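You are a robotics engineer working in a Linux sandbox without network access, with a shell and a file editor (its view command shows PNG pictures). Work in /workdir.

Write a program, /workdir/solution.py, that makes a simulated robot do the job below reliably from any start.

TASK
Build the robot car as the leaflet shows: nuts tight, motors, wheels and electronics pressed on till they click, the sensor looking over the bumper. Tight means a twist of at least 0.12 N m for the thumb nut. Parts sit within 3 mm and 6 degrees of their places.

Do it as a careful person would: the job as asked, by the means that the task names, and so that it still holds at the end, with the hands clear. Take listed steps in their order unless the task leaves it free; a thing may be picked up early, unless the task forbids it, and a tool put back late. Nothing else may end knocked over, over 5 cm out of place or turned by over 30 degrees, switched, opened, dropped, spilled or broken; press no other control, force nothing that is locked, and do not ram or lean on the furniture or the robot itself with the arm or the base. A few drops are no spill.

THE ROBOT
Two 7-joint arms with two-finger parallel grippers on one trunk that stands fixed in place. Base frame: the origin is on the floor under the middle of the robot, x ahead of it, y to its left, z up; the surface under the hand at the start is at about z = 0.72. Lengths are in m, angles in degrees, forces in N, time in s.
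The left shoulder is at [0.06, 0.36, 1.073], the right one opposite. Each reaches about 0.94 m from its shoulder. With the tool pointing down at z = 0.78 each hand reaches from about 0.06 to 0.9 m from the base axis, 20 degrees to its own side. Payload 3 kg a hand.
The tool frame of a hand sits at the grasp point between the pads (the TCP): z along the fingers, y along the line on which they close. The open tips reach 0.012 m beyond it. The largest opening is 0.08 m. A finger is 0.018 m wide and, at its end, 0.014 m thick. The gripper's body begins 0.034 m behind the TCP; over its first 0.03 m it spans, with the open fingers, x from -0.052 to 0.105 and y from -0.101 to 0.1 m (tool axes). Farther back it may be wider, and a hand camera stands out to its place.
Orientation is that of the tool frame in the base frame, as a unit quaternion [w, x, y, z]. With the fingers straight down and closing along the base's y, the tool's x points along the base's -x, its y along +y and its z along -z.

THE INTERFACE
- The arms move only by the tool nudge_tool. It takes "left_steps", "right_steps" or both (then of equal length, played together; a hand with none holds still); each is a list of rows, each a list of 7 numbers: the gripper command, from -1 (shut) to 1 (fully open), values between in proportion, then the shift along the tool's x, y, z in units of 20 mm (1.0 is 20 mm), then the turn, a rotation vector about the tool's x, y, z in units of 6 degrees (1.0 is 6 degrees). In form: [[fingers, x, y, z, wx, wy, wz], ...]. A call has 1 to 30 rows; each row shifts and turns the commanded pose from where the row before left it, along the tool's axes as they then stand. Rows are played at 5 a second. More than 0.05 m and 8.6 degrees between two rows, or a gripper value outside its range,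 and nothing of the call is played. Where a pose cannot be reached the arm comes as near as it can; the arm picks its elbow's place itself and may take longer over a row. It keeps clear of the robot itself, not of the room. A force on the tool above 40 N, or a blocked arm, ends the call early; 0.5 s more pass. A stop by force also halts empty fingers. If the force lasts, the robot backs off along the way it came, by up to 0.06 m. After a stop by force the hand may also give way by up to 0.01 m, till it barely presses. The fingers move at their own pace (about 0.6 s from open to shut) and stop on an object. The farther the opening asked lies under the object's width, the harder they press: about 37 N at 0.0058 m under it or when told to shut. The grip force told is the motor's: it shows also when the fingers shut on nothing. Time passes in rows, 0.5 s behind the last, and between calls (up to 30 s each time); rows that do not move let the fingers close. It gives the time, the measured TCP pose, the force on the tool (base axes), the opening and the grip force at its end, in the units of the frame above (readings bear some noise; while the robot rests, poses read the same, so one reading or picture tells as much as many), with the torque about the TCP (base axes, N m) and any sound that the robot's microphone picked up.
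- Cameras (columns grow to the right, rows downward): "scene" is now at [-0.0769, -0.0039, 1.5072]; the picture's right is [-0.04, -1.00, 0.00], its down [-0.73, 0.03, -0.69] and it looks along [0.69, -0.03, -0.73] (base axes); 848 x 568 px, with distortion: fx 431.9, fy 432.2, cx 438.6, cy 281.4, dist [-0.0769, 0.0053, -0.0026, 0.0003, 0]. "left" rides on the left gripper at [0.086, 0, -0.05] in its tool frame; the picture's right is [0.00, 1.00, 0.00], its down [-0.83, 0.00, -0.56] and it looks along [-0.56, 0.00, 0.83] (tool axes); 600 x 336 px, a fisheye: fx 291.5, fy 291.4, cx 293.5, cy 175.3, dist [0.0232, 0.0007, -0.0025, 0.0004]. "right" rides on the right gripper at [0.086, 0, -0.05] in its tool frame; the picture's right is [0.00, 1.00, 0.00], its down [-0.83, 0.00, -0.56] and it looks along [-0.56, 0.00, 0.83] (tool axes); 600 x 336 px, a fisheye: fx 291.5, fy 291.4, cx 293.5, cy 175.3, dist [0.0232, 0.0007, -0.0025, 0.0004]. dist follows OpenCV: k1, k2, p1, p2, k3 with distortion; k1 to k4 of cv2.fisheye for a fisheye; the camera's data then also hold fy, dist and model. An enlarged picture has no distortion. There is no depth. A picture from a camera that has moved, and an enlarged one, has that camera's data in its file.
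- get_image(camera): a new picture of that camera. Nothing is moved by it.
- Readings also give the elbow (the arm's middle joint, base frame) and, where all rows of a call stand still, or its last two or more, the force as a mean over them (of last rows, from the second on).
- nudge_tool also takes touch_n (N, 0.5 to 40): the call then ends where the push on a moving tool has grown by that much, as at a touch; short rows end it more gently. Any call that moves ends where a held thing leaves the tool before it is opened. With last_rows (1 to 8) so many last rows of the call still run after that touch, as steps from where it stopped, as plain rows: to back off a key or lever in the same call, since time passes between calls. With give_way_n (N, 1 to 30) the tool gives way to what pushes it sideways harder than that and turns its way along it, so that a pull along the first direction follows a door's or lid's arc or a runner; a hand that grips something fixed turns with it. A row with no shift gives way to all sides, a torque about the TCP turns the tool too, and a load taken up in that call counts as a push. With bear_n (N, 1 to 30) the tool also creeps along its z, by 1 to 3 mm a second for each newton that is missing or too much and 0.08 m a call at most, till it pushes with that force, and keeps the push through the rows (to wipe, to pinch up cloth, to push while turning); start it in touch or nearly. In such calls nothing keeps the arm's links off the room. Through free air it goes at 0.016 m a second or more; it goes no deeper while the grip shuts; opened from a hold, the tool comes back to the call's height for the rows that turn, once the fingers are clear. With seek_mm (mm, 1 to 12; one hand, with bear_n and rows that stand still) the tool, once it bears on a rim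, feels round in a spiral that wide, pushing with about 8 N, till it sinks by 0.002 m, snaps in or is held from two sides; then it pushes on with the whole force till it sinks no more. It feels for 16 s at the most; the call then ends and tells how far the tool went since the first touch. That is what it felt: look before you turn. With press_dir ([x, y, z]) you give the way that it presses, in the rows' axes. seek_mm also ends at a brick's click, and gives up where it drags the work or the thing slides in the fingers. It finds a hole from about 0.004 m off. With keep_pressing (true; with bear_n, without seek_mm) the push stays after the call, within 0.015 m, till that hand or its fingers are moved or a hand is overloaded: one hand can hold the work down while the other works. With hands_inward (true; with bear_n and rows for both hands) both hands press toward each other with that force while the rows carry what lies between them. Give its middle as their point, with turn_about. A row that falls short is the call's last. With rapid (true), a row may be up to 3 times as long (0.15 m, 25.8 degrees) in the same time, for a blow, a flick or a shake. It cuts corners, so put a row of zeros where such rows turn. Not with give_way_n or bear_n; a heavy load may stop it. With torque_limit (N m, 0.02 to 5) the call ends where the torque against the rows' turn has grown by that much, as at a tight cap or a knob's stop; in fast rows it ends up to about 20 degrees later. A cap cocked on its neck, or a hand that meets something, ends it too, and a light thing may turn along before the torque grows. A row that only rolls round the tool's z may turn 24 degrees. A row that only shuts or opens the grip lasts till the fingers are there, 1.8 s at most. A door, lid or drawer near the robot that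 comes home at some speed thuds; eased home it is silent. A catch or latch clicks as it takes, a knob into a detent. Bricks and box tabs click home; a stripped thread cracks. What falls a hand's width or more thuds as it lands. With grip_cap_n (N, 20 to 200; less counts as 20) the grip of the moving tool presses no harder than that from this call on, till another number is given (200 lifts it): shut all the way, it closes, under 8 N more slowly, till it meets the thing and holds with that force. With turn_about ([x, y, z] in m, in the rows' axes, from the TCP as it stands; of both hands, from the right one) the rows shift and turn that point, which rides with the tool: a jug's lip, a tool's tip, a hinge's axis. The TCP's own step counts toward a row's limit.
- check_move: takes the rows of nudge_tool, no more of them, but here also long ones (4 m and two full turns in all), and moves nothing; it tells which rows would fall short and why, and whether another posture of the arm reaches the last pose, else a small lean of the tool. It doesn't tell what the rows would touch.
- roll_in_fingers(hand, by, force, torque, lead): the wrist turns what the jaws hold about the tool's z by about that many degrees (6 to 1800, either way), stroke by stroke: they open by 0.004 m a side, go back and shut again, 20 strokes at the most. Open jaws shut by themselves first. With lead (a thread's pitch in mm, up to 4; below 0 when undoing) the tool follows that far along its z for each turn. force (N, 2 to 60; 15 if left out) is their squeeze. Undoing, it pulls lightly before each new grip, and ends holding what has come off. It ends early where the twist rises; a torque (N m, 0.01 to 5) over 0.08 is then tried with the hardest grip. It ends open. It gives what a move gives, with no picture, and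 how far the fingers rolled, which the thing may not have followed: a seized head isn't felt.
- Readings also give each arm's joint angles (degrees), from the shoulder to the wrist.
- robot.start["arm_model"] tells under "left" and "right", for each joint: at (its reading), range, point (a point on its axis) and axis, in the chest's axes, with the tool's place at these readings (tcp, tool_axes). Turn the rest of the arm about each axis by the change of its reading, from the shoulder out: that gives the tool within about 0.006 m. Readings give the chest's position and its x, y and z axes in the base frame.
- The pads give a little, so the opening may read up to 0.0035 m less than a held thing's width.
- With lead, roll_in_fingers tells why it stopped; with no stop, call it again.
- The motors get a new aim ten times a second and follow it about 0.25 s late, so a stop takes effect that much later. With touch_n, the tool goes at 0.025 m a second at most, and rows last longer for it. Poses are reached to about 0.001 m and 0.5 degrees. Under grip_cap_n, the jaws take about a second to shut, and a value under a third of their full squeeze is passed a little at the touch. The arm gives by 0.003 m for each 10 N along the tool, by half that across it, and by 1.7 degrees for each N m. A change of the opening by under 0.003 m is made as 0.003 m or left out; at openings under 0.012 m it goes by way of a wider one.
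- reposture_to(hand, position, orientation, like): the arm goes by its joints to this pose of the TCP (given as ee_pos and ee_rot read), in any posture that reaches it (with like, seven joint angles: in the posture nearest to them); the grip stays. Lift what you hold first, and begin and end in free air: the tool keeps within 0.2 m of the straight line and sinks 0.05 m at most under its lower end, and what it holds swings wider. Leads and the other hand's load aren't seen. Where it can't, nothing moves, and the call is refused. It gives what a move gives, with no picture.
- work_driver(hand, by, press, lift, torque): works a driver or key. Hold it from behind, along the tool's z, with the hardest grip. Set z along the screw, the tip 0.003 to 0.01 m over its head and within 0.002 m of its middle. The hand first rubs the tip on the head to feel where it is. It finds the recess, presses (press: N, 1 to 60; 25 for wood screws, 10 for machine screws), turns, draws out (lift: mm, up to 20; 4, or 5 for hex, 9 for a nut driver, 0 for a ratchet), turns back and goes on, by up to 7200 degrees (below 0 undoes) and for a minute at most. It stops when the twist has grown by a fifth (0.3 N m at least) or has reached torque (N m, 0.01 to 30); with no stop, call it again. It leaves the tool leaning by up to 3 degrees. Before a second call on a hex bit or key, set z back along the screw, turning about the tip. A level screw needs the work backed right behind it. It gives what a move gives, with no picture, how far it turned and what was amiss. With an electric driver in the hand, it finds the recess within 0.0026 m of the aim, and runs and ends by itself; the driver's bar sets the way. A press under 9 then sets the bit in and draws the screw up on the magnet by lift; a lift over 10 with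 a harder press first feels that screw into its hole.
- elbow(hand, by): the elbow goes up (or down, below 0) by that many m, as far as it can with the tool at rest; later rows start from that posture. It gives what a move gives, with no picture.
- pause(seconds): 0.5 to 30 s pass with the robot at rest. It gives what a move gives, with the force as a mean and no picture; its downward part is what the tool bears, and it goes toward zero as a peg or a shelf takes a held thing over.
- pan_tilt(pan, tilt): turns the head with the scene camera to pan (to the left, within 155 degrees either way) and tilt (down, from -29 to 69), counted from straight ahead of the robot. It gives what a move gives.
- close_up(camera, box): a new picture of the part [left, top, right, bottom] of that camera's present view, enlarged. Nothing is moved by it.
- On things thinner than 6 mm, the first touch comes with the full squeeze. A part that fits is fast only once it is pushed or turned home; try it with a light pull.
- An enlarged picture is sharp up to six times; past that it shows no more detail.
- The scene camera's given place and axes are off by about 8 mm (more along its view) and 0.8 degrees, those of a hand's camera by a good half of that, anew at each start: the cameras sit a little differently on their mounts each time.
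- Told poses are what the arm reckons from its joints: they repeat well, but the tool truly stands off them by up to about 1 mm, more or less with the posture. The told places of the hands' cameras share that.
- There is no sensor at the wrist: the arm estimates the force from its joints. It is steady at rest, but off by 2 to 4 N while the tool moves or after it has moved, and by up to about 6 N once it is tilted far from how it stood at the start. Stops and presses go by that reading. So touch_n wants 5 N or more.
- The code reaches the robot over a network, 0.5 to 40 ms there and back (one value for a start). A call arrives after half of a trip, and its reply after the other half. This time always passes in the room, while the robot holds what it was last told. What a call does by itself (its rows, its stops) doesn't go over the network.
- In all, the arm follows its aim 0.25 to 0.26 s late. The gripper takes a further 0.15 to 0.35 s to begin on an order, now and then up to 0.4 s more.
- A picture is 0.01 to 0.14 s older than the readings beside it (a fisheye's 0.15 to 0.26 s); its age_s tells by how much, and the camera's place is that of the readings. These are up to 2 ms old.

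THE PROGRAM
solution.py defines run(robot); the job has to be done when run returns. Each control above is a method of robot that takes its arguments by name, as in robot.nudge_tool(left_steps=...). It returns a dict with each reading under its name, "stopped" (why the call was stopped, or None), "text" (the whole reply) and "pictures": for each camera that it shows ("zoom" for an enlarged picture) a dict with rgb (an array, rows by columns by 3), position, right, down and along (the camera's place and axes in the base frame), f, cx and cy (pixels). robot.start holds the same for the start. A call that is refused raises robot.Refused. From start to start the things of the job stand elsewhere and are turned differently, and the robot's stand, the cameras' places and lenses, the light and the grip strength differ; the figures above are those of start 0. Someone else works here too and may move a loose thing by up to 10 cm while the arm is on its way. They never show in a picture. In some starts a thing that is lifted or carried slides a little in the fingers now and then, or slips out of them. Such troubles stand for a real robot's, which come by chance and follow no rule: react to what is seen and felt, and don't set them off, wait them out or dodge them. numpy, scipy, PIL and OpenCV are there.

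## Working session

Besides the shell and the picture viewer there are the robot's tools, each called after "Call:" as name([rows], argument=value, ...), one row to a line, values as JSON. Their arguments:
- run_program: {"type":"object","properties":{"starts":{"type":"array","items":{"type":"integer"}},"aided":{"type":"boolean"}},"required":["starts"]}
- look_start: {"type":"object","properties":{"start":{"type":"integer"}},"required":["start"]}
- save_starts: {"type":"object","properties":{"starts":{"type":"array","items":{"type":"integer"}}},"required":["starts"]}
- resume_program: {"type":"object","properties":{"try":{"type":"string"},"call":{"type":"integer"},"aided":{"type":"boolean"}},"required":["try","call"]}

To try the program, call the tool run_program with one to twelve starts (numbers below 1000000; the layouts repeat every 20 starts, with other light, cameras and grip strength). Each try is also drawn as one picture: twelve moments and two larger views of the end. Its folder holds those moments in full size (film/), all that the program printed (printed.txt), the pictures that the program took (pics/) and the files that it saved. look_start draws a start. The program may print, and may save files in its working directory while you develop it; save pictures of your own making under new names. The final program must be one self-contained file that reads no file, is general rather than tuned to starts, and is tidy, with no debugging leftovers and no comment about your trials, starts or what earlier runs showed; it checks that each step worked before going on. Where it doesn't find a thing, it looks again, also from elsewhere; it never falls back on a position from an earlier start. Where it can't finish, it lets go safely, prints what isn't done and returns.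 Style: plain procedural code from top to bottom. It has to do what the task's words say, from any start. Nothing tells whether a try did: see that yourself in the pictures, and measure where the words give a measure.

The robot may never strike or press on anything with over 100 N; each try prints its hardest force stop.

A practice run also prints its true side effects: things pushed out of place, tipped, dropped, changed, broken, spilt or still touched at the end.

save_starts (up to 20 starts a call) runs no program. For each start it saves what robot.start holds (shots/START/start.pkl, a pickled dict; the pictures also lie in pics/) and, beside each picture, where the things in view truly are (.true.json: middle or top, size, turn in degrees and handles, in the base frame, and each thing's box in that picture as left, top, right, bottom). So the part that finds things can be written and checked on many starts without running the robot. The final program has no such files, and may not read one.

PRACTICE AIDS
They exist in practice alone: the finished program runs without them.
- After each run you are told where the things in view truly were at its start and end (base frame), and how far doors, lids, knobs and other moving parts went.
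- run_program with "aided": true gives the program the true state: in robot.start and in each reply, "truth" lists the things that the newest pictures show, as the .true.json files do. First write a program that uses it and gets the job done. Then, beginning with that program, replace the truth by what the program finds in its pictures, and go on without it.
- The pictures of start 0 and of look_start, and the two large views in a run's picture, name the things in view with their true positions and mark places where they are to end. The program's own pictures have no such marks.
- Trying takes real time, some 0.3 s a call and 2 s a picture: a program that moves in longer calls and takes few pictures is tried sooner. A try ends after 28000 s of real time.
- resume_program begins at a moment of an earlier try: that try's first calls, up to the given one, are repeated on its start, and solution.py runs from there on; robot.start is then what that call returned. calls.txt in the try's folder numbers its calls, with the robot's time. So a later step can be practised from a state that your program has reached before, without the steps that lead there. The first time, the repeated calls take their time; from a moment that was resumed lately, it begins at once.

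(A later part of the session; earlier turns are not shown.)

```bash
cd /workdir; sed -n 200,405p src/d_find.py; cat src/e_plan.py
```

```text
    framed = in_picture(view, project(view, apply(pose, shape["points"]))).mean()
    return agreement(view, shape, pose) * framed * coloured


def find_standing(views, kind, margin):
    """The best sighting of an upright part of that kind that is not a known thing, or None."""
    shape, found, spread = SHAPES[kind], [(SHOWN, None)], (5, 5, 0.3, 0.1, 0.1, 4)
    for view in views:
        for middle in unexplained(view, kind, margin):
            guesses = [frame(middle) @ turn @ frame(-shape["middle"]) for turn in headings(kind)]
            pose = locate(view, shape, guesses, spread, 5 + shape["radius"] / 2, 4)[1]
            turned = locate(view, shape, [pose @ frame(shape["middle"] * (2, 2, 0), UP * 180)], spread, 8)[1]
            found += [(shows(view, kind, pose), faced(kind, pose)) for pose in (pose, turned)
                      if not among(pose, now["things"][1:])]
    return max(found, key=lambda f: f[0])[1]


def loose(kind=None):
    """The known parts that are not on the car, of one kind or of all."""
    return [thing for thing in now["things"] if not thing["fast"] and kind in (None, thing["kind"])]


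def missing(kind):
    return COUNT.get(kind, 1) - sum(thing["kind"] == kind for thing in now["things"])


def note(kind, pose):
    if pose is not None:
        now["things"].append(dict(kind=kind, pose=pose, on=None, fast=False))
    return pose is not None


def forget(things):
    now["things"] = [thing for thing in now["things"] if not any(thing is other for other in things)]


def among(pose, things):
    return any(norm((pose - pose_of(thing))[:3, 3]) < 12 for thing in things)


def still_there(views, thing):
    shape = SHAPES[thing["kind"]]
    views = [dict(view, blockers=blockers(thing)) for view in views]
    poses = [fit([view], shape, pose_of(thing), (2, 2, 0.3, 0.1, 0.1, 1), 2) for view in views]
    return any(shows(view, thing["kind"], pose) > SHOWN for view, pose in zip(views, poses))


def find_parts():
    """Finds from the head the parts that are not on the car and not where they were, and gives the pictures. A part
    that the head makes out nowhere is taken to be where it was."""
    views = overview()
    unseen = [thing for thing in loose() if not still_there(views, thing)]
    forget(unseen)
    for margin, kind in itertools.product((10, 120), list(PARTS)[1:]):
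        while missing(kind) and note(kind, find_standing(views, kind, margin)):
            pass
    for thing in unseen:
        if missing(thing["kind"]) and not among(pose_of(thing), loose(thing["kind"])):
            now["things"].append(thing)
    if not now["holders"]:
        now["holders"] = [(SHAPES[PARTS[thing["kind"]]["holder"]], thing["pose"]) for thing in loose()
                          if "holder" in PARTS[thing["kind"]]]
    return views


# ---------------------------------------------------------------- finding a part that has fallen

def look_round(point, reach):
    """Pictures from three sides of all within reach of the point."""
    x, y, _ = apply(inv(now["mat"]), point)
    spot = apply(now["mat"], (min(x, MAT[1] - 20), y, max(108 + reach / 2, CLEARANCE + 12)))
    hand = min(HANDS, key=lambda hand: stretch(hand, placed(DOWN, spot)))
    off, heading = twist(hand, placed(DOWN, spot))
    top = mat_height() + skyline(None)[tuple(cells(point))] + 30
    now["opening"][hand], views = 80, []
    for turn in (-100, 0, 100):
        travel(hand, within_reach(hand, frame(spot, UP * (heading - off + turn)) @ DOWN @ frame((10, 0, 0))))
        views.append(look(hand, rod(*point[:2], [(mat_height(), reach), (top, reach)]), margin=0))
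    return views


def all_turns(kind):
    """Orientations about 15 degrees apart that cover all ways in which the part can lie."""
    k = np.arange(180) + 0.5
    leans = [about("z", 137.508 * i) @ about("y", np.degrees(np.arccos(1 - i / 90))) for i in k]
    if kind == "wheel":
        return [lean @ about("x", 90) for lean in leans]
    return [lean @ about("z", spin) for lean in leans for spin in range(0, PARTS[kind]["period"], 15)]


def colours_of(kind):
    return [PARTS[kind][key] for key in ("colour", "band", "also") if key in PARTS[kind]]


def likeness(view, kind, point):
    """The view as a coarse map of how likely each pixel shows that part, from -1 to 1. What has the colour of a known
    thing, where that thing is, does not count."""
    likely = np.full(view["rgb"].shape[:2], 0.4)
    for shape, pose, _ in view["blockers"][1:]:
        likely[silhouette(view, shape, pose)] = -0.3
    for backdrop in ("mat", "plate", "wood"):
        likely[colour_mask(view, backdrop)] = -1
    mask = np.any([colour_mask(view, colour) for colour in colours_of(kind)], axis=0)
    for thing in now["things"][1:]:
        inside = cv2.dilate(np.uint8(silhouette(view, SHAPES[thing["kind"]], pose_of(thing))), np.ones((7, 7))) > 0
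        mask &= ~(inside & np.any([colour_mask(view, colour) for colour in colours_of(thing["kind"])], axis=0))
    for finger in view["blockers"][-2:]:
        mask[silhouette(view, *finger[:2])] = False
    cv2.drawContours(likely, cv2.findContours(np.uint8(mask), cv2.RETR_EXTERNAL, cv2.CHAIN_APPROX_SIMPLE)[0], -1, 1, -1)
    scale = 20 * pixel_size(view, SHAPES[kind], frame(point)) / SHAPES[kind]["radius"]
    image = cv2.resize(likely.astype(np.float32), None, fx=scale, fy=scale, interpolation=cv2.INTER_AREA)
    return dict(view, image=image, f=view["f"] * scale, centre=(view["centre"] + 0.5) * scale - 0.5)


def likely_places(maps, shape, point, reach, count):
    """The places round the point where all maps show a blob of the shape's size."""
    span = np.arange(-reach, reach + 1, 3)
    grid = np.array(list(itertools.product(span, span, range(-15, 120, 3)))) + np.r_[point[:2], mat_height()]
    score = 0
    for view in maps:
        dense = cv2.GaussianBlur(np.pad(np.maximum(view["image"], 0), 1), (0, 0), 8, borderType=cv2.BORDER_CONSTANT)
        column, row = np.clip(project(view, grid) + 1.5, 0, np.array(dense.shape[::-1]) - 1).astype(int).T
        score = score + np.sqrt(dense[row, column])
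    for _ in range(count):
        yield grid[score.argmax()]
        score[norm(grid - grid[score.argmax()], axis=1) < shape["radius"]] = 0


def match_silhouettes(maps, shape, turns, middle):
    """Each of those orientations at the place near the middle where it covers the likeliest pixels, best first."""
    shifts = np.array(list(itertools.product(range(-10, 11), repeat=3))) * shape["radius"] / 16
    windows = []
    for view in maps:
        centre = project(view, middle)
        patch = cv2.warpAffine(view["image"], np.c_[np.eye(2), 45 - centre], (91, 91))
        template = dict(view, image=np.zeros((51, 51)), centre=view["centre"] + 25 - centre)
        column, row = np.clip(project(view, middle + shifts) - centre + 20.5, 0, 40).astype(int).T
        windows.append((patch, template, row * 41 + column))
    found = []
    for turn in turns:
        pose = frame(middle) @ turn @ frame(-shape["middle"])
        score = sum(cv2.matchTemplate(patch, silhouette(template, shape, pose).astype(np.float32), cv2.TM_CCORR).take(at)
                    for patch, template, at in windows)
        found.append((score.max(), frame(shifts[score.argmax()]) @ pose))
    return [pose for _, pose in sorted(found, key=lambda f: -f[0])]


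def find_lying(views, kind, point, reach):
    """The pose of a part near the point, however it lies, or None."""
    shape, best = SHAPES[kind], (0, 0, None)
    maps = [likeness(view, kind, point) for view in views]
    for middle in likely_places(maps, shape, point, reach, 3):
        for pose in match_silhouettes(maps, shape, all_turns(kind), middle)[:30]:
            for distance in (shape["radius"] / 7, 1.5):
                pose = fit(views, shape, pose, (20,) * 6, distance)
            matches = [edge_matches(view, shape, pose) for view in views]
            usual = np.median([match.sum() / max(len(match), 50) for match in matches])
            found = (np.concatenate(matches) - 0.25).sum() * (usual > 0.3), usual, pose
            best = max(best, found, key=lambda f: f[0])
        if best[1] > 0.55:
            break
    return at_rest(kind, upright(kind, best[2])) if best[1] > 0.45 else None


def upright(kind, pose):
    """Of the poses in which a round or reversible part looks the same, the most upright."""
    if kind in ("spacer", "bumper") and lean_of(pose) > 90:
        pose = pose @ frame(2 * SHAPES[kind]["middle"], (180, 0, 0))
    x, y, z = pose[2, :3]
    if kind == "wheel":
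        return pose @ about("y", np.degrees(np.arctan2(x, z)))
    return pose @ about("z", np.degrees(np.arctan2(y, x)) * (PARTS[kind]["period"] == 1))


def at_rest(kind, pose):
    """The pose made level and set on the floor, if it is nearly so."""
    pose = levelled(pose, pose[2, 3]) if lean_of(pose) < 3 else pose
    points = apply(pose, SHAPES[kind]["points"])
    over = (points[:, 2] - floor_at(points)).min()
    return lifted(pose, -over) if over < 2.5 else pose


def inspect(kind, point):
    """Looks from close by for a part of that kind, other than the known ones, round the point. Its pose, or None."""
    point, reach = np.r_[point[:2], mat_height() + 20], 50 + SHAPES[kind]["radius"] / 2
    return find_lying(look_round(point, reach), kind, point, reach)


def find_again(kind, lost):
    """Finds the parts anew, and with care the one of that kind that gave trouble: where the head makes out such a part,
    where it was last, where its colour shows, and round about."""
    last = [] if lost is None else [apply(pose_of(lost), SHAPES[kind]["middle"])]
    forget([lost])
    others = loose(kind)
    views = find_parts()
    sighted = [thing for thing in loose(kind) if not among(thing["pose"], others)]
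    forget(sighted)
    leads = [thing["pose"][:3, 3] for thing in sighted] + last
    leads += [middle for view in views for middle in unexplained(view, kind, 120)[:2]]
    leads += [point + way for point in last for way in level(circle(0, 0, 95)[::4], 0)]
    while leads and missing(kind):
        note(kind, inspect(kind, leads[0]))
        leads = [lead for lead in leads if norm((lead - leads[0])[:2]) > 30]
    now["things"] += sighted[:missing(kind)]
    if not loose(kind):
        raise Defeat(f"the {kind} was not found")


# ---------------------------------------------------------------- choosing a grip

def gap(shape, pose, other, where):
    """Roughly how far apart two shapes are, up to 8 mm; below 0 where they overlap."""
    least = 8.0
    if norm(apply(pose, shape["middle"]) - apply(where, other["middle"])) < shape["radius"] + other["radius"] + least:
        for first, second, relative in ((shape, other, inv(where) @ pose), (other, shape, inv(pose) @ where)):
            points = apply(relative, first["points"])
            for planes, corners in zip(second["solids"], second["corners"]):
                near = points[((points > corners.min(0) - least) & (points < corners.max(0) + least)).all(1)]
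                least = (near @ planes[:, :3].T + planes[:, 3]).max(1).min(initial=least)
    return least


def obstacles(thing):
    """All but that thing, as (shape, pose)."""
    return [(SHAPES[other["kind"]], pose_of(other)) for other in now["things"] if other is not thing] + now["holders"]


def has_room(thing, pose, grip, opening):
    """Whether the open hand, on its way down to that grip on the thing in that pose, is clear of the floor, the leaflet
    behind the mat and all things. A grip that has failed counts as having no room."""
    tool, others = pose @ grip, obstacles(thing) + [(SHAPES[thing["kind"]], pose)]
    points = apply(tool, hand_points(opening))
    x, _, z = apply(inv(now["mat"]), points).T
    leaflet = LEAFLET_FOOT + LEAFLET_SLOPE * (z + MAT_OVER_TABLE)
    pieces = (piece for distance in range(0, 45, 9) for piece in hand_shapes(backed(tool, distance), opening))
    return (min((points[:, 2] - floor_at(points, 3)).min(), (leaflet - x).min()) > 0.8
            and all(norm(step_between(tool, failed) * (3, 3, 3, 1, 1, 1)) > 25 for failed in now["failed grips"])
            and all(gap(*piece, *other) > 0.8 for piece in pieces for other in others))


def way_out(thing):
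    """The least level shift after which a held part can be lifted without catching on anything, or None."""
    shape, pose = SHAPES[thing["kind"]], pose_of(thing)

    def room(shift):
        return min(gap(shape, frame(shift) @ pose, other, where) for other, where, _ in blockers(thing))

    def rises(shift):
        return all(room(shift + UP * height) > 2 for height in range(3, 45, 3))

    shifts = [] if rises(0) else [level(circle(0, 0, 1), 0) * distance for distance in (4, 8, 16, 24)]
    return next((shift for shift in itertools.chain(*shifts) if rises(shift) and room(shift / 2) > min(room(0), 1) - 0.5
                 and has_room(thing, frame(shift) @ pose, inv(thing["pose"]), thing["width"] + 5)), None)


def grip_pose(grip, tilt, roll=0, bite=4):
    """The tool's pose in the part's axes. The part lies rolled about the line on which the fingers close, the tool is
    tilted about that line, and its lowest corner reaches under it by the bite."""
    x, tip, facing, _ = grip
    height = 12 * np.cos(np.radians(tilt)) + 8.75 * abs(np.sin(np.radians(tilt))) - bite
    return frame((x, 0, tip + 4), UP * facing) @ about("y", roll) @ frame(UP * height) @ DOWN @ about("y", tilt)


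def strain(hand, tool, swing=0):
    """How awkward that pose is for the arm, if the tool also has to roll so far either way."""
    if not all(reachable(hand, tool @ about("z", angle)) for angle in {-swing, 0, swing}):
        return np.inf
    across_body = (now["shoulder"][hand][1] - tool[1, 3]) * SIDE[hand]
    return (0.25 * max(stretch(hand, tool) - 660, 0) + 2 * max(-wrist_bend(hand, tool), 0)
            + 0.03 * abs(twist(hand, tool)[0]) + 0.01 * across_body)


def plan(thing, start, goal, lean=30):
    """The hand, its grip in the part's axes, the width there and the goal (turned at will for a round part) that are
    easiest to reach and leave room for the fingers at both ends; None if there are none."""
    part, screwing, options, rooms = PARTS[thing["kind"]], thing["kind"] == "nut", [], {}
    tilts = () if lean_of(start) > 8 else (0,) if screwing else range(-lean, lean + 1, 5)
    for hand, tilt in itertools.product(HANDS, tilts):
        poses = {grip: grip_pose(grip, tilt) for grip in part["grips"]}
        taking = {grip: strain(hand, start @ pose) for grip, pose in poses.items()}
        putting = {grip: strain(hand, goal @ pose, SWING * screwing) for grip, pose in poses.items()
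                   if not (screwing and grip[2] % 180)}
        options += [(taking[here] + putting[there] + abs(tilt) + abs(here[0]) + 3 * here[1], hand, tilt, here, there)
                    for here in taking for there in putting if here == there or part["period"] == 1]
    for _, hand, tilt, here, there in sorted(option for option in options if option[0] < np.inf):
        for key, where, spare in (((0, here, tilt), start, 10), ((1, there, tilt), goal, 5)):
            if key not in rooms:
                rooms[key] = has_room(thing, where, grip_pose(*key[1:]), here[3] + spare)
        if rooms[0, here, tilt] and rooms[1, there, tilt]:
            return hand, grip_pose(here, tilt), here[3], goal @ about("z", there[2] - here[2])
    return None


def pinches(kind):
    """All grips on a part that may have fallen, each with the axes that it is given in. The last two close along the
    part's upright."""
    shape, spins = SHAPES[kind], range(0, 360, 15) if kind == "wheel" else (0,)
    endwise = [(frame(shape["middle"] * UP, (90, 0, 0)), grip) for grip in across(2 * shape["middle"][2], -4)]
    usual = [(about("y", spin), grip) for spin in spins for grip in PARTS[kind]["grips"]]
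    return usual + endwise * (kind in ("nut", "spacer", "bumper", "red motor", "blue motor"))


def releases(kind, facing, grip, width):
    """Ways to let go of a part on the mat, turned about the line on which the fingers close, as (cost, the part's lean
    and height). It is best left about upright, else about flat on a side, and with the least fall."""
    hand = apply(grip, hand_points(width + 10))
    for side, off in itertools.product(range(0, 360, 90), range(-20, 21, 10)):
        lean = placed(about("y", side + off) @ inv(facing), 0)
        tilt = 180 - lean_of(lean @ grip)
        if tilt < 56:
            low = apply(lean, SHAPES[kind]["points"])[:, 2].min()
            fall = max(low + 1.5 - apply(lean, hand)[:, 2].min(), 0)
            yield 1.5 * lean_of(upright(kind, lean)) + 0.5 * abs(off) + 3 * fall + 0.3 * tilt, lifted(lean, fall - low)


def pinch_options(kind, start, aside, deepest):
    """All ways to take the part from that pose and leave it as near upright as can be, as (cost, the hand, its grip in
    the part's axes, the width there, the part's lean and height when it is let go). The pads stand aside from the usual
    place by that share of the way to the part's end."""
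    points = SHAPES[kind]["points"]
    lowest = apply(start, points)[:, 2].min()
    for axes, grip in pinches(kind):
        facing = axes @ about("z", grip[2])
        x, y, z = (start @ facing)[2, :3]
        turn = np.degrees(np.arctan2(x, z))
        way = (facing @ about("y", turn))[:3, 0]
        shifted = frame(way * aside * np.ptp(points @ way) / 2) @ axes
        bite = min(apply(start @ shifted, (grip[0], 0, grip[1] + 4))[2] - lowest - 1.5, deepest)
        for tilt in range(-55, 56, 5) if abs(y) < 0.6 and bite > 0.9 else ():
            pose = shifted @ grip_pose(grip, tilt, turn, bite)
            cost, end = min(releases(kind, facing, pose, grip[3]), key=lambda release: release[0])
            cost += 0.3 * abs(tilt) + 50 * abs(y) + grip[1]
            yield from ((cost + strain(hand, start @ pose), hand, pose, grip[3], end) for hand in HANDS)


def rightings(thing, start):
    """Those of the options for which there is room: the best and usual grips first, then shallow and lopsided ones."""
    for aside, deepest in itertools.product((0, 0.55, -0.55), (4, 1)):
        options = sorted(pinch_options(thing["kind"], start, aside, deepest), key=lambda option: option[0])
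        for cost, hand, grip, width, end in options:
            if cost < np.inf and has_room(thing, start, grip, width + 10):
                yield hand, grip, width, end


def free_spots(hand, thing, grip, width, end):
    """Poses on the mat, with that lean and height, in which the hand can leave the part; the roomiest, nearest and
    easiest first."""
    heights, options = skyline(thing), []
    crowding = cv2.GaussianBlur(heights, (0, 0), 15)
    for point, heading in itertools.product(mat_grid(25), range(0, 360, 30)):
        spot = frame(point, UP * heading) @ end
        if not heights[tuple(cells(apply(spot, SHAPES[thing["kind"]]["points"][::3])).T)].any():
            far = norm(point - pose_of(thing)[:3, 3])
            options.append((2 * crowding[tuple(cells(point))] + far / 30 + strain(hand, spot @ grip), spot))
    for cost, spot in sorted(options, key=lambda option: option[0])[:200]:
        if cost < np.inf and has_room(thing, spot, grip, width + 10):
            yield spot


def needs_rolling(kind, pose):
    """The bumper is too long to be taken by its ends, so no grip can turn it off its side."""
    return kind == "bumper" and lean_of(upright(kind, pose)) > 45


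def plan_relay(thing, goal):
    """A hand, a grip, its width and a pose on the mat that bring the part a step nearer to where it can be mounted."""
    kind, lean = thing["kind"], lean_of(thing["pose"])

    def better(pose):
        return lean_of(upright(kind, pose)) < max(lean - 55, 25)

    for hand, grip, width, end in itertools.islice(rightings(thing, thing["pose"]), 10):
        rolling = needs_rolling(kind, end)
        for spot in itertools.islice(free_spots(hand, thing, grip, 64 if rolling else width, end), 30):
            if rolling or (plan(thing, spot, goal, 15) if lean <= 8 else
                           better(spot) or better(next(rightings(thing, spot), [spot])[-1])):
                return hand, grip, width, spot
    raise Trouble(f"no hand can bring the {kind} to its place")


# ---------------------------------------------------------------- choosing a way

def mat_grid(step):
    """Points on the mat, well inside its edges."""
    xs, ys = (np.arange(low + 40, high - 39, step) for low, high in (MAT[:2], MAT[2:]))
    return apply(now["mat"], level(list(itertools.product(xs, ys)), 0))


def cells(points):
    """The rows and columns of those points in a map of 3 mm cells round the mat's middle."""
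    return np.clip((points[..., :2] - now["mat"][:2, 3]) / 3 + 160.5, 0, 319).astype(np.int32)


def skyline(thing):
    """A map of how far all but that thing stands over the mat, with 12 mm to spare all round. Only the free mat is 0."""
    def patch(points):
        return cv2.fillConvexPoly(np.zeros((320, 320), np.float32), cv2.convexHull(cells(points)[:, ::-1].copy()), 1)

    heights = 1 - patch(apply(now["mat"], level(outline(*MAT), 0)))
    for shape, pose in obstacles(thing):
        for corners in shape["corners"]:
            points = apply(pose, corners)
            heights = np.maximum(heights, patch(points) * np.float32(points[:, 2].max() - mat_height()))
    return cv2.dilate(heights, cv2.getStructuringElement(cv2.MORPH_ELLIPSE, (9, 9)))


def carry(hand, thing, goal):
    """Brings a held part to that pose. The way is low and over as few things as can be, so that a fall does little
    harm."""
    heights, start, end = skyline(thing), now["tool"][hand], goal @ inv(thing["pose"])
    part = apply(thing["pose"], SHAPES[thing["kind"]]["points"])
    body = np.r_[part, hand_points(thing["width"])]
    rim = apply(placed(end, 0), part[::len(part) // 40 + 1])

    def cost(via):
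        legs = [np.linspace(pose[:3, 3], via, int(norm((via - pose[:3, 3])[:2]) / 5) + 1) for pose in (start, end)]
        under = heights[tuple(cells(np.vstack(legs)[:, None] + rim).T)].max(0)
        return (1 + 4 * (under > 0) + under / 20).sum()

    def height_for(tool):
        points = apply(tool, body)
        rise = max((heights[tuple(cells(points).T)] + 8 - points[:, 2]).max(),
                   OVER_LOOSE_PARTS - points[:len(part), 2].min())
        return tool[2, 3] + mat_height() + rise

    vias = (placed(end, np.r_[point[:2], end[2, 3]]) for point in sorted([end[:3, 3], *mat_grid(15)], key=cost))
    via = next((via for via in vias if strain(hand, via) <= strain(hand, end) + 10), end)
    poses = [start] + line(hand, start, via, 12) + line(hand, via, end, 12)
    levels = np.maximum.accumulate([max(height_for(pose), start[2, 3]) for pose in poses + [end]])[1:]
    go(hand, *[placed(pose, np.r_[pose[:2, 3], z]) for pose, z in zip(poses, levels)], end, pace=15)
```

```bash
cd /workdir; cat src/f_handle.py src/g_run.py; cat dev/tf.py dev/cases.py
```

```text
# ---------------------------------------------------------------- measuring with a hand's camera

def measure(hand, thing, grip, within=200):
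    """Looks at the thing from two places over the tool's pose 'grip' (in the thing's axes) and gives its pose. Only
    what lies within that distance of the tool is pictured."""
    shape, pose = SHAPES[thing["kind"]], pose_of(thing)
    spread = (5, 5, 1.5, 0.3, 0.3, 0.01 if PARTS[thing["kind"]]["period"] == 1 else 4)
    focus = shape["points"][norm(shape["points"][:, :2] - grip[:2, 3], axis=1) < within]
    places = [aloft(pose @ grip @ frame((x, y, -100))) for x, y in ((-45, 0), (0, 60), (0, -60), (0, 0))]
    travel(hand, next((place for place in places if reachable(hand, place)), aloft(pose @ grip)))
    first = look(hand, apply(pose, focus), thing, 20)
    starts = search(first, shape, [stepped(pose, (0, 0, 0, 0, 0, a)) for a in (-4, 0, 4)], 20, 2) + [pose]
    match, seen = best_fit([first], shape, pose, spread, starts)
    if match > 0.25:
        cross(hand, backed(seen @ grip, 42))
        views = [first, look(hand, apply(seen, focus), thing)]
        match, seen = best_fit(views, shape, pose, spread, search(views[1], shape, [seen], 5) + [seen, pose])
        if match > 0.3 and min(agreement(view, shape, seen) for view in views) > 0.18:
            return seen
    raise Trouble(f"the {thing['kind']} is not where it was")


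def measure_held(hand, thing):
    """Corrects where the thing sits in the fingers. False if it should show there and does not."""
    shape, pose = SHAPES[thing["kind"]], pose_of(thing)
    view = look(hand, apply(pose, shape["points"]), thing)
    if len(visible_edges(view, shape, pose)[0]) < 0.3 * len(visible_edges(dict(view, blockers=[]), shape, pose)[0]):
        return True
    to_tool = inv(now["tool"][hand])
    view["eye"] = to_tool @ view["eye"]
    view["blockers"] = [(other, to_tool @ where, grow) for other, where, grow in view["blockers"]]
    held = fit([view], shape, thing["pose"], (0.5, 0.5, 0.3, 0.5, 1, 0.5), 1.5)
    guesses = [stepped(thing["pose"], (0, 0, z, 0, lean, 0)) for z in range(-3, 10, 2) for lean in range(-12, 13, 3)]
    match, slid = locate(view, shape, guesses, (2, 0.5, 2, 0.5, 3, 0.5), 6, 4)
    doubt = 0.04 + 0.01 * norm(step_between(held, slid)[:3])
    best = slid if match > max(agreement(view, shape, held) + doubt, 0.3) else held
    if agreement(view, shape, best) < 0.2:
        return False
    thing["pose"] = best
    return True


# ---------------------------------------------------------------- taking a part and putting it on

def take(hand, thing, grip, width):
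    """Closes the fingers on the part and draws it out from under whatever hangs over it."""
    now["opening"][hand] = min(width + 10, 80)
    thing["pose"] = measure(hand, thing, grip)
    goal = thing["pose"] @ grip
    stopped = move(hand, goal, pace=10, touch_n=9)["stopped"]
    if stopped or norm((goal - now["tool"][hand])[:3, 3]) > 4 or not settle(hand, goal):
        now["failed grips"].append(goal)
        raise Trouble(f"the fingers did not get round the {thing['kind']}")
    set_opening(hand, 0)
    off = step_between(inv(grip), inv(now["tool"][hand]) @ thing["pose"])
    thing.update(on=hand, pose=stepped(inv(grip), off * (1, 0, 1, 0, 1, 0)), width=now["width"][hand])
    if abs(thing["width"] - width + 1) > 3 or not measure_held(hand, thing):
        let_go(hand, thing)
        now["failed grips"].append(goal)
        raise Trouble(f"the fingers did not close well on the {thing['kind']}")
    shift = way_out(thing)
    if shift is not None:
        move(hand, frame(shift + UP) @ goal, pace=3, touch_n=6)


def let_go(hand, thing):
    thing.update(on=None, pose=pose_of(thing))
    set_opening(hand, thing["width"] + 6)


def put_down(hand, thing, spot):
    carry(hand, thing, lifted(spot, 12))
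    measure_held(hand, thing)
    move(hand, spot @ inv(thing["pose"]), pace=2, touch_n=6)
    let_go(hand, thing)
    thing["pose"] = spot
    withdraw(hand)


def enter(hand, thing, seat, way):
    """Leads the part into its place with a light push. True if it went in, and did not stop on the rim."""
    part = PARTS[thing["kind"]]
    move(hand, frame(way * (part["lead"] + 5)) @ now["tool"][hand], pace=2, touch_n=8)
    for options in ({}, dict(seek_mm=4)):
        press(hand, way, 8 if options else 5, **options)
        short = (seat - pose_of(thing))[:3, 3] @ way
        if "snap" in now["heard"] or short < part["rests"] + min((part["lead"] - part["rests"]) / 2, 2.5):
            return True
    return False


def click_home(hand, way):
    """Presses harder and harder till the click is heard, then eases off."""
    for force in (16, 20, 23, 26, 30, 30):
        if "snap" not in now["heard"]:
            press(hand, way, force)
    press(hand, way, 5)
    return "snap" in now["heard"]


def insert(hand, thing, seat):
    part = PARTS[thing["kind"]]
    way = -seat[:3, 1 if thing["kind"] == "wheel" else 2]
    ready = frame(-way * (part["lead"] + 3)) @ seat
    carry(hand, thing, lifted(ready, 12))
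    for _ in range(3):
        if not measure_held(hand, thing):
            raise Trouble(f"the {thing['kind']} has shifted in the fingers")
        move(hand, ready @ inv(thing["pose"]), pace=6)
        settle(hand, ready @ inv(thing["pose"]))
        now["heard"] = ""
        if enter(hand, thing, seat, way) and (not part.get("clicks") or click_home(hand, way)):
            return
        move(hand, ready @ inv(thing["pose"]), lifted(ready, 12) @ inv(thing["pose"]), pace=3)
    raise Trouble(f"the {thing['kind']} did not go home")


def holds_twist(hand, start, opening):
    """Turns the nut slowly with the hardest grip. True if that ends at the twist that counts as tight."""
    settle(hand, start)
    play(hand, [roll(opening, 5)] * 2 + [row(0)])
    stopped = play(hand, [roll(0, 4)] * 10, torque_limit=TIGHT)["stopped"]
    set_opening(hand, opening)
    return "torque" in str(stopped)


def screw_down(hand, nut, seat, grip):
    """Starts the nut that the hand holds on its stud, runs it down stroke by stroke and tightens it."""
    light, free = nut["width"] - 3, nut["width"] + 6
    stroke = [row(light)] + [roll(light, SWING / 1.5)] * 3 + [row(free)] + [roll(free, -SWING / 1.5)] * 3
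    for _ in range(3):
        move(hand, seat @ about("z", -SWING) @ inv(seat) @ now["tool"][hand], rest=0, bear_n=5)
        let_go(hand, nut)
        for height in np.arange(PARTS["nut"]["rests"], -3, -3 * 2 * SWING / 360 * PITCH):
            start = lifted(seat, max(height, 0) + 0.5) @ about("z", SWING) @ grip
            if height < 0 and holds_twist(hand, start, free) and holds_twist(hand, start, free):
                return
            settle(hand, start)
            play(hand, stroke * 3)
        settle(hand, lifted(seat, 3) @ grip)
        set_opening(hand, 0)
        if now["width"][hand] < light:
            raise Trouble("the nut has come off its stud")
    set_opening(hand, free)
    raise Defeat("a nut does not get tight")


def roll_over(hand, tool):
    """Tips the bar between the fingers, at that pose of the tool, onto its next face: one pad pushes it on and up."""
    set_opening(hand, 26)
    start, *arc = [frame(tool[:3, 1] * ahead + UP * up) @ tool for ahead, up in ((2, 5), (5, 6), (12, 12), (24, 14))]
    go(hand, start, pace=10)
    move(hand, *arc, pace=1.5)
    withdraw(hand)


def relay(thing, goal):
    """Moves a part that cannot be mounted as it lies to a better place on the mat, and stands it up if it can."""
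    fallen = lean_of(thing["pose"]) > 8
    hand, grip, width, spot = plan_relay(thing, goal)
    take(hand, thing, grip, width)
    put_down(hand, thing, spot)
    if needs_rolling(thing["kind"], spot):
        roll_over(hand, spot @ grip)
    if fallen:
        forget([thing])
        pose = inspect(thing["kind"], apply(spot, SHAPES[thing["kind"]]["middle"]))
        if pose is None:
            raise Trouble(f"the {thing['kind']} did not stay where it was put")
        thing["pose"] = pose
        now["things"].append(thing)


def mount(thing, host, seat):
    """Takes the part, puts it on its seat on the host and looks whether it is there."""
    kind, goal = thing["kind"], pose_of(host) @ seat
    for _ in range(5):
        route = plan(thing, thing["pose"], goal)
        if route:
            break
        relay(thing, goal)
    else:
        raise Trouble(f"the {kind} does not stand up")
    hand, grip, width, goal = route
    seat = inv(pose_of(host)) @ goal
    seen = measure(hand, host, seat @ grip, 70)
    if host["on"] is None:
        host["pose"] = levelled(seen, host["pose"][2, 3])
    take(hand, thing, grip, width)
    insert(hand, thing, seen @ seat)
    if kind == "nut":
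        screw_down(hand, thing, seen @ seat, grip)
    else:
        let_go(hand, thing)
    thing.update(on=host, pose=seat, fast=kind == "nut" or "clicks" in PARTS[kind])
    withdraw(hand)
    miss = step_between(seen @ seat, measure(hand, thing, grip))
    if norm(miss[:2]) > 2.5 or abs(miss[2]) > 3.5 or norm(miss[3:]) > 5:
        raise Trouble(f"the {kind} looks to be {norm(miss[:3]):.1f} mm and {norm(miss[3:]):.1f} degrees off its seat")
    thing["fast"] = True


# ---------------------------------------------------------------- the job

def begin(robot):
    start, cameras = robot.start, HANDS + ("scene",)
    now.update(robot=robot, tool={}, width={}, joints={}, parked={}, opening={hand: 80.0 for hand in HANDS}, heard="",
               things=[], holders=[], mount={camera: np.eye(4) for camera in cameras}, wide=dict(start["pictures"]),
               head=start["head pan, tilt"], mat=frame(UP * (TABLE + MAT_OVER_TABLE)))
    remember(start)
    now["lens"] = {hand: inv(now["tool"][hand]) @ camera_pose(now["wide"][hand]) for hand in HANDS}
    now["shoulder"] = {hand: 1000 * np.add(start["chest position"], start["arm_model"][hand]["point"][0])
                       for hand in HANDS}


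def clear_hands():
    """Puts down what the hands still hold and takes them away."""
    for hand in HANDS:
        thing = held_by(hand)
        if thing is not None:
            end = frame(-UP * SHAPES[thing["kind"]]["points"][:, 2].min())
            spot = next(free_spots(hand, thing, inv(thing["pose"]), thing["width"], lifted(end, 1)), None)
            if spot is None:
                raise Defeat(f"there is no room to put the {thing['kind']} down")
            put_down(hand, thing, spot)
        elif aloft(now["tool"][hand])[2, 3] > now["tool"][hand][2, 3] + 42:
            withdraw(hand)
    park_both()


def survey():
    """Calibrates the cameras and finds the parts."""
    for _ in range(3):
        try:
            calibrate()
            return find_parts()
        except Trouble as trouble:
            print(f"{trouble}; looking again")
    raise Defeat("the kit was not made out")


def do_step(kind, host_kind, seat):
    """One step of the leaflet. After a trouble the part is looked for again and the step begins anew."""
    host, thing = next(thing for thing in now["things"] if thing["kind"] == host_kind), None
    now["failed grips"] = []
    for attempt in range(8):
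        try:
            if attempt or not loose(kind):
                clear_hands()
                follow_car()
                find_again(kind, thing)
            thing = min(loose(kind), key=lambda thing: norm((pose_of(thing) - pose_of(host) @ seat)[:3, 3]))
            return mount(thing, host, seat)
        except Trouble as trouble:
            print(f"{kind}: {trouble}")
            if thing is not None and thing["fast"]:
                return None
    raise Defeat(f"the {kind} could not be mounted")


def run(robot):
    begin(robot)
    steps = list(STEPS)
    try:
        survey()
        while steps:
            do_step(*steps[0])
            steps.pop(0)
    except (Trouble, Defeat, robot.Refused) as reason:
        print(f"Stopped: {reason}. Not done: {', '.join(kind for kind, _, _ in steps)}.")
    try:
        clear_hands()
    except (Trouble, Defeat, robot.Refused) as reason:
        print(f"The hands may not be clear: {reason}.")
"""Offline find_lying on the collected cases. usage: tf.py REGEX [draw]"""
exec(open('/workdir/dev/tv.py').read())
import json
def load(c):
    now.update(pickle.load(open(c['state'],'rb'))['now']); kind,hk,seat=STEPS[c['step']]; host=next(t for t in now['things'] if t['kind']==hk)
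    if loose(kind): forget([min(loose(kind),key=lambda t:norm((pose_of(t)-pose_of(host)@seat)[:3,3]))])
    V=[]
    for f in c['files']:
        j=json.load(open(f)); j['rgb']=cv2.imread(f[:-4]+'png')[...,::-1].copy(); v=view_of(j,camera_pose(j),now['mount'][c['hand']])
        # the zoom camera is turned against the lens; the tool is upright with the camera 86 mm out
        out=np.r_[v['told'][:2,3]-c['centre'],0]; out/=norm(out); tool=np.eye(4); tool[:3,:3]=np.c_[out,np.cross(-UP,out),-UP]; tool[:3,3]=v['told'][:3,3]-tool[:3,:3]@now['lens'][c['hand']][:3,3]
        car=now['things'][0]['pose']; sh=combined([(SHAPES[t['kind']],inv(car)@pose_of(t)) for t in now['things'] if t['fast']]); p=fit([v],sh,car,(2,2,.01,.01,.01,.01))
        if agreement(v,sh,p)>.3: v['eye']=frame(-step_between(car,p)[:3])@v['eye']
        v['blockers']=blockers()+[(*g,0.8) for g in fingers(tool,80)]; V.append(v)
    return kind,V,np.r_[c['centre'],mat_height()+20]
CASES=pickle.load(open('/tmp/cases.pkl','rb'))
if __name__=='__main__':
  ims=[]
  for c in CASES:
    if not re.search(sys.argv[1],c['name']): continue
    kind,V,point=load(c); t0=time.time(); p=find_lying(V,kind,point,50+SHAPES[kind]['radius']/2); car=now['things'][0]['pose']
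    print(c['name'],kind,'near',apply(inv(car),point)[:2].round(),'NONE' if p is None else f"at {apply(inv(car)@p,SHAPES[kind]['middle']).round()} up {p[2,:3].round(1)} {[round(float(agreement(v,SHAPES[kind],p)),2) for v in V]}",f'{time.time()-t0:.0f}s',flush=True)
    if len(sys.argv)>2:
        for v in V: ims.append(cv2.resize(draw(v,[] if p is None else [(kind,p)]),(250,250),interpolation=cv2.INTER_AREA))
        for v in V: ims.append(np.dstack([cv2.resize(((likeness(v,kind,point)['image']+1)*127).astype(np.uint8),(250,250))]*3))
  if ims: save(ims,'/tmp/s.png',6)
"""Collects the look_round picture triplets of forced-slip runs into /tmp/cases.pkl."""
exec(open('/workdir/dev/tv.py').read())
import json,re
out=[]
for run in sorted(glob.glob('/workdir/runs/0[3-9]*')):
    if not os.path.exists(run+'/log.txt') or 'lying' not in open(run+'/log.txt').read() or not os.path.isdir(run+'/pics'): continue
    ov=sorted(os.path.basename(f)[:-4].split('_') for f in glob.glob(run+'/ov/*.jpg')); J=sorted(glob.glob(run+'/pics/*zoom.json'),key=lambda f:int(os.path.basename(f).split('_')[0]))
    if len(ov)!=len(J): print(run,len(ov),len(J)); J=J[-len(ov):]
    lines=[l.strip() for l in open(run+'/log.txt') if l.startswith('  lying')]; P=[json.load(open(j)) for j in J]; i=0; k=0; seen=set()
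    while i+2<len(P):
        hd=[np.degrees(np.arctan2(p['right'][1],p['right'][0])) for p in P[i:i+3]]; d=(np.diff(hd)+180)%360-180
        st=run+f'/state_{ov[i][2]}.pkl'
        if len({o[1] for o in ov[i:i+3]})==1 and ov[i][1]!='s' and os.path.exists(st):
            S=pickle.load(open(st,'rb'))['now']; hand={'l':'left','r':'right'}[ov[i][1]]
            ax=np.array([p['position'] for p in P[i:i+3]])*1000; dd=norm(np.diff(ax,axis=0),axis=1)
            if np.ptp(ax[:,2])<3 and (dd>125).all() and (dd<175).all() and k<len(lines):
                a,b,c=ax[:,:2]; centre=np.linalg.solve(2*np.array([b-a,c-a]),[b@b-a@a,c@c-a@a])
                key=(ov[i][2],tuple((centre/25).round()))
                if key not in seen: seen.add(key); out.append(dict(name=f"{run[-11:-8]}.{run[-2:]}.{ov[i][0]}",step=int(ov[i][2]),state=st,hand=hand,files=J[i:i+3],centre=centre,line=lines[k]))
                k+=1; i+=3; continue
        i+=1
    print(run,len(lines),k)
pickle.dump(out,open('/tmp/cases.pkl','wb')); print(len(out))
```

```bash
cd /workdir; cat dev/tv.py; grep -E '038\.' /tmp/f_before.txt; wc -l /tmp/f_before.txt; diff src/d_find.py /tmp/src_v4/d_find.py; cat dev/tl.py | head -40
```

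```text
import os; os.environ['OMP_NUM_THREADS']='1'; os.environ['OPENBLAS_NUM_THREADS']='1'
import glob,pickle,time,sys,re
for f in sorted(glob.glob('/workdir/src/[a-y]_*.py')): exec(compile(open(f).read(),f,'exec'))
np.set_printoptions(precision=2,suppress=True,linewidth=200)
def CAR(): return now['mat'] @ frame((24.5, 0, 28))
def v6(M): return np.r_[M[:3,3],turn_of(M)]
def draw(v,items,gain=1.2,gap=4):
    im=(255*(v['rgb']/255.)**(1/gain)).astype(np.uint8)
    for k,(sh,p) in enumerate(items):
        for x,y in visible_edges(v,SHAPES[sh] if isinstance(sh,str) else sh,p,gap)[1]:
            cv2.circle(im,(int(round(x*8)),int(round(y*8))),6,((0,255,0),(255,0,255),(255,255,0),(0,255,255))[k%4],-1,cv2.LINE_AA,3)
    return im
def save(ims,path,cols=3,scale=1):
    ims=[cv2.resize(i,None,fx=scale,fy=scale,interpolation=cv2.INTER_AREA) for i in ims]
    H=max(i.shape[0] for i in ims);W=max(i.shape[1] for i in ims)
    o=np.zeros((H*((len(ims)+cols-1)//cols),W*min(cols,len(ims)),3),np.uint8)
    for k,i in enumerate(ims): o[(k//cols)*H:(k//cols)*H+i.shape[0],(k%cols)*W:(k%cols)*W+i.shape[1]]=i
    cv2.imwrite(path,o[...,::-1])
KIT=[('wheel',(611,208,773),0),('wheel',(611,-328,773),180),('red motor',(612,125,740),0),('blue motor',(612,-245,740),0),('battery',(522,195,740),0),('servo',(448.4,225,740),0),('sensor',(444.7,172,740),90),('bumper',(377,165,740),0),
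 ('spacer',(522,115,740),0),('spacer',(492,70,740),0),('spacer',(462,115,740),0),('spacer',(432,70,740),0),('nut',(385,18,740),0),('nut',(385,-34,740),0),('nut',(385,-86,740),0),('nut',(385,-138,740),0),('deck',(445,-328,740),0),('board',(502,-230,747.4),0),('shield',(402,-230,740),0)]
def kit(C): return [(k,frame(np.array(p)-(531,-60,768)+C,(0,0,a))) for k,p,a in KIT]
def sil(v,sh,p):
    m=np.zeros(v['rgb'].shape[:2],np.uint8)
    for c in sh['corners']: cv2.fillConvexPoly(m,cv2.convexHull(np.round(project(v,apply(p,c))).astype(np.int32)),1)
    return m>0
def load_views(pattern):
    out=[]
    for f in sorted(glob.glob(pattern)):
        for l in pickle.load(open(f,'rb')):
            v=view_of(dict(rgb=l['rgb'],f=l['f'],cx=l['centre'][0],cy=l['centre'][1]),l['told'],np.eye(4))
            v.update(eye=l['eye'],tag=l['tag'],tool=l['tool'],width=l['width'],fits=l['fits'],camera=l['camera'],file=f,blockers=[(SHAPES[k],p,g) for k,p,g in l['blockers']]); out.append(v)
    return out
def tune(make,params,groups,spread=(3,3,3,2,2,2),steps=(.4,.2,.1)):
    """groups: list of [views,pose]; coordinate descent on edge residuals"""
    def cost(p):
        sh=make(**p); c=0
        for g in groups:
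            pose=fit(g[0],sh,g[1],spread,.6,g[1])
            for v in g[0]:
                _,px,n=visible_edges(v,sh,pose); ps=pixel_size(v,sh,pose); o,s=nearest_edges(v['image'],px,n,max(1/ps,2))
                c-=np.mean(s/(s+8)*np.exp(-.5*(o*ps/.25)**2))
        return c/sum(len(g[0]) for g in groups)
    best=cost(params); print(round(best,3))
    for st in steps:
        for k in params:
            for d in (st,-st):
                while True:
                    q=dict(params,**{k:params[k]+d}); c=cost(q)
                    if c>=best-1e-4: break
                    best,params=c,q
        for g in groups: g[1]=fit(g[0],make(**params),g[1],spread,1,g[1])
        print(round(best,3),{k:round(x,2) for k,x in params.items()},flush=True)
    return params
038.73.0060 red motor near [50. 63.] at [ 50.  70. -17.] up [0. 0. 1.] [0.6, 0.71, 0.43] 26s
038.73.0141 wheel near [33. 95.] at [32. 96.  5.] up [0. 0. 1.] [0.8, 0.61, 0.73] 16s
038.73.0198 wheel near [  46. -158.] at [  45. -157.    5.] up [0. 0. 1.] [0.81, 0.7, 0.84] 12s
038.73.0250 bumper near [-106.   25.] at [-107.   25.  -21.] up [0. 0. 1.] [0.7, 0.72, 0.67] 14s
038.73.0498 servo near [-40.  45.] NONE 77s
038.73.0508 servo near [75. 36.] NONE 71s
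038.73.0514 servo near [ 48. 102.] NONE 58s
038.73.0520 servo near [-19. 131.] at [-54.  65. -13.] up [ 0.  -0.7  0.7] [0.35, 0.31, 0.35] 69s
038.73.0526 servo near [-86. 104.] NONE 55s
038.73.0532 servo near [-114.   37.] NONE 49s
038.73.0546 servo near [-19. -61.] NONE 66s
038.73.0552 servo near [ 47. -33.] NONE 64s
038.73.0605 shield near [33.  2.] NONE 74s
038.73.0613 shield near [-57.  61.] NONE 69s
038.73.0621 shield near [ 78. -18.] NONE 51s
038.73.0629 shield near [93. 72.] NONE 36s
038.73.0635 shield near [33. 97.] NONE 36s
038.73.0643 shield near [-62.  -0.] NONE 47s
038.73.0649 shield near [-34. -65.] NONE 46s
038.73.0655 shield near [ 32. -94.] NONE 47s
038.73.0661 shield near [100. -67.] NONE 34s
038.78.0379 nut near [-65.  17.] NONE 14s
038.78.0387 nut near [-184. -246.] NONE 9s
038.78.0393 nut near [-181. -292.] NONE 9s
038.78.0400 nut near [30. 17.] NONE 15s
038.78.0406 nut near [ 1. 86.] NONE 15s
038.78.0412 nut near [-66. 111.] NONE 11s
038.78.0418 nut near [-132.   84.] NONE 8s
038.78.0425 nut near [-161.   17.] NONE 8s
038.78.0433 nut near [-132.  -49.] NONE 11s
038.78.0439 nut near [-65. -78.] NONE 17s
038.78.0445 nut near [  3. -48.] NONE 15s
038.78.0532 servo near [ 12. 131.] NONE 35s
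038.78.0590 board near [  -2. -118.] at [   5. -119.  -23.] up [0. 0. 1.] [0.59, 0.66, 0.57] 16s
038.78.0681 sensor near [-64.  98.] at [-64.  99. -13.] up [0. 0. 1.] [0.49, 0.44, 0.64] 15s
66 /tmp/f_before.txt
11,12c11,12
<     "brass": ((33, 52), (0.5, 1), (80, 999)), "black": ((0, 360), (0, 1), (0, 84)),
<     "blue": ((212, 238), (0.62, 1), (50, 999)), "white": ((0, 360), (0, 0.3), (110, 999)),
---
>     "brass": ((33, 52), (0.5, 1), (80, 215)), "black": ((0, 360), (0, 1), (0, 84)),
>     "blue": ((212, 238), (0.62, 1), (50, 999)), "white": ((0, 360), (0, 0.25), (110, 999)),
290,293d289
< def colours_of(kind):
<     return [PARTS[kind][key] for key in ("colour", "band", "also") if key in PARTS[kind]]
< 
< 
295,299c291,296
<     """The view as a coarse map of how likely each pixel shows that part, from -1 to 1. What has the colour of a known
<     thing, where that thing is, does not count."""
<     likely = np.full(view["rgb"].shape[:2], 0.4)
<     for shape, pose, _ in view["blockers"][1:]:
<         likely[silhouette(view, shape, pose)] = -0.3
---
>     """The view as a coarse map of how likely each pixel shows that part, from -1 to 1."""
>     colour = PARTS[kind]["colour"]
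>     likely = np.where(colour_mask(view, colour), 1, 0.4)
>     for thing in now["things"][1:]:
>         alike = PARTS[thing["kind"]]["colour"] == colour
>         likely[silhouette(view, SHAPES[thing["kind"]], pose_of(thing)) & (alike | (likely < 1))] = -0.3
302,308d298
<     mask = np.any([colour_mask(view, colour) for colour in colours_of(kind)], axis=0)
<     for thing in now["things"][1:]:
<         inside = cv2.dilate(np.uint8(silhouette(view, SHAPES[thing["kind"]], pose_of(thing))), np.ones((7, 7))) > 0
<         mask &= ~(inside & np.any([colour_mask(view, colour) for colour in colours_of(thing["kind"])], axis=0))
<     for finger in view["blockers"][-2:]:
<         mask[silhouette(view, *finger[:2])] = False
<     cv2.drawContours(likely, cv2.findContours(np.uint8(mask), cv2.RETR_EXTERNAL, cv2.CHAIN_APPROX_SIMPLE)[0], -1, 1, -1)
"""Offline test of the head's finding under many lights."""
exec(open('/workdir/dev/lights.py').read().split("out={}")[0])
D=pickle.load(open('/tmp/lights.pkl','rb')); rng=np.random.default_rng(int(sys.argv[2]))
def relight(l,P):
    if P is None: return l
    x=cv2.GaussianBlur(l['rgb'].astype(np.float32),(0,0),P[2])*P[0]*P[1]; x=x+rng.normal(0,P[3],x.shape); return dict(l,rgb=np.clip(x,0,255).astype(np.uint8))
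_fs=find_standing; _shows=shows
for n in [k for k in D if re.match(sys.argv[1],k)]:
    d=D[n]; t0=time.time(); P=None
    if int(sys.argv[2]):
        g=np.median(d['views'][0]['rgb'][...,1]); P=(rng.uniform(.7,1.35)*140/g,rng.uniform(.88,1.12,3),rng.uniform(.3,1.5),rng.uniform(0,4))
    now.update(things=[dict(kind='chassis',pose=d['car'],on=None,fast=True)],holders=[],mat=d['car']@frame((-24.5,0,-28))); s=''
    if 'matview' in d:
        snap=lambda *a: mk(relight(d['matview'],P),d['mount']); m=find_mat(d['car']); s=f"mat {v6(inv(d['car'])@m)[[0,1,5]].round(1)}"
    views=[mk(relight(l,P),d['mount']) for l in d['views']]; overview=lambda: views; K=kit(d['car'][:3,3]); log=[]
    def good(kind,pose):
        e=min(((norm((pose-p)[:3,3]),abs((turn_of(inv(p)@pose)[2]+PARTS[k]['period']/2)%PARTS[k]['period']-PARTS[k]['period']/2)) for k,p in K if k==kind)); return e[0]<5 and e[1]<7
    def shows(v,k,p):
        r=_shows(v,k,p); log.append((k,r,good(k,p))); return r
    find_parts()
    bad=[t['kind'] for t in loose() if not good(t['kind'],t['pose'])]; miss=[k for k in list(PARTS)[1:] if missing(k)]
    tr={}
    for k,r,g in log:
        if g: tr[k]=max(tr.get(k,0),r)
    lo=min(tr,key=tr.get); fa=max([(r,k) for k,r,g in log if not g]+[(0,'')]); k0=len(log); still=[t['kind'] for t in loose() if not still_there(views,t)]
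    print(n,s,'BAD' if bad else '',bad,'MISS' if miss else '',miss,f'low {lo} {tr[lo]:.2f} false {fa[1]} {fa[0]:.2f} gone {still} {time.time()-t0:.0f}s',flush=True)
```

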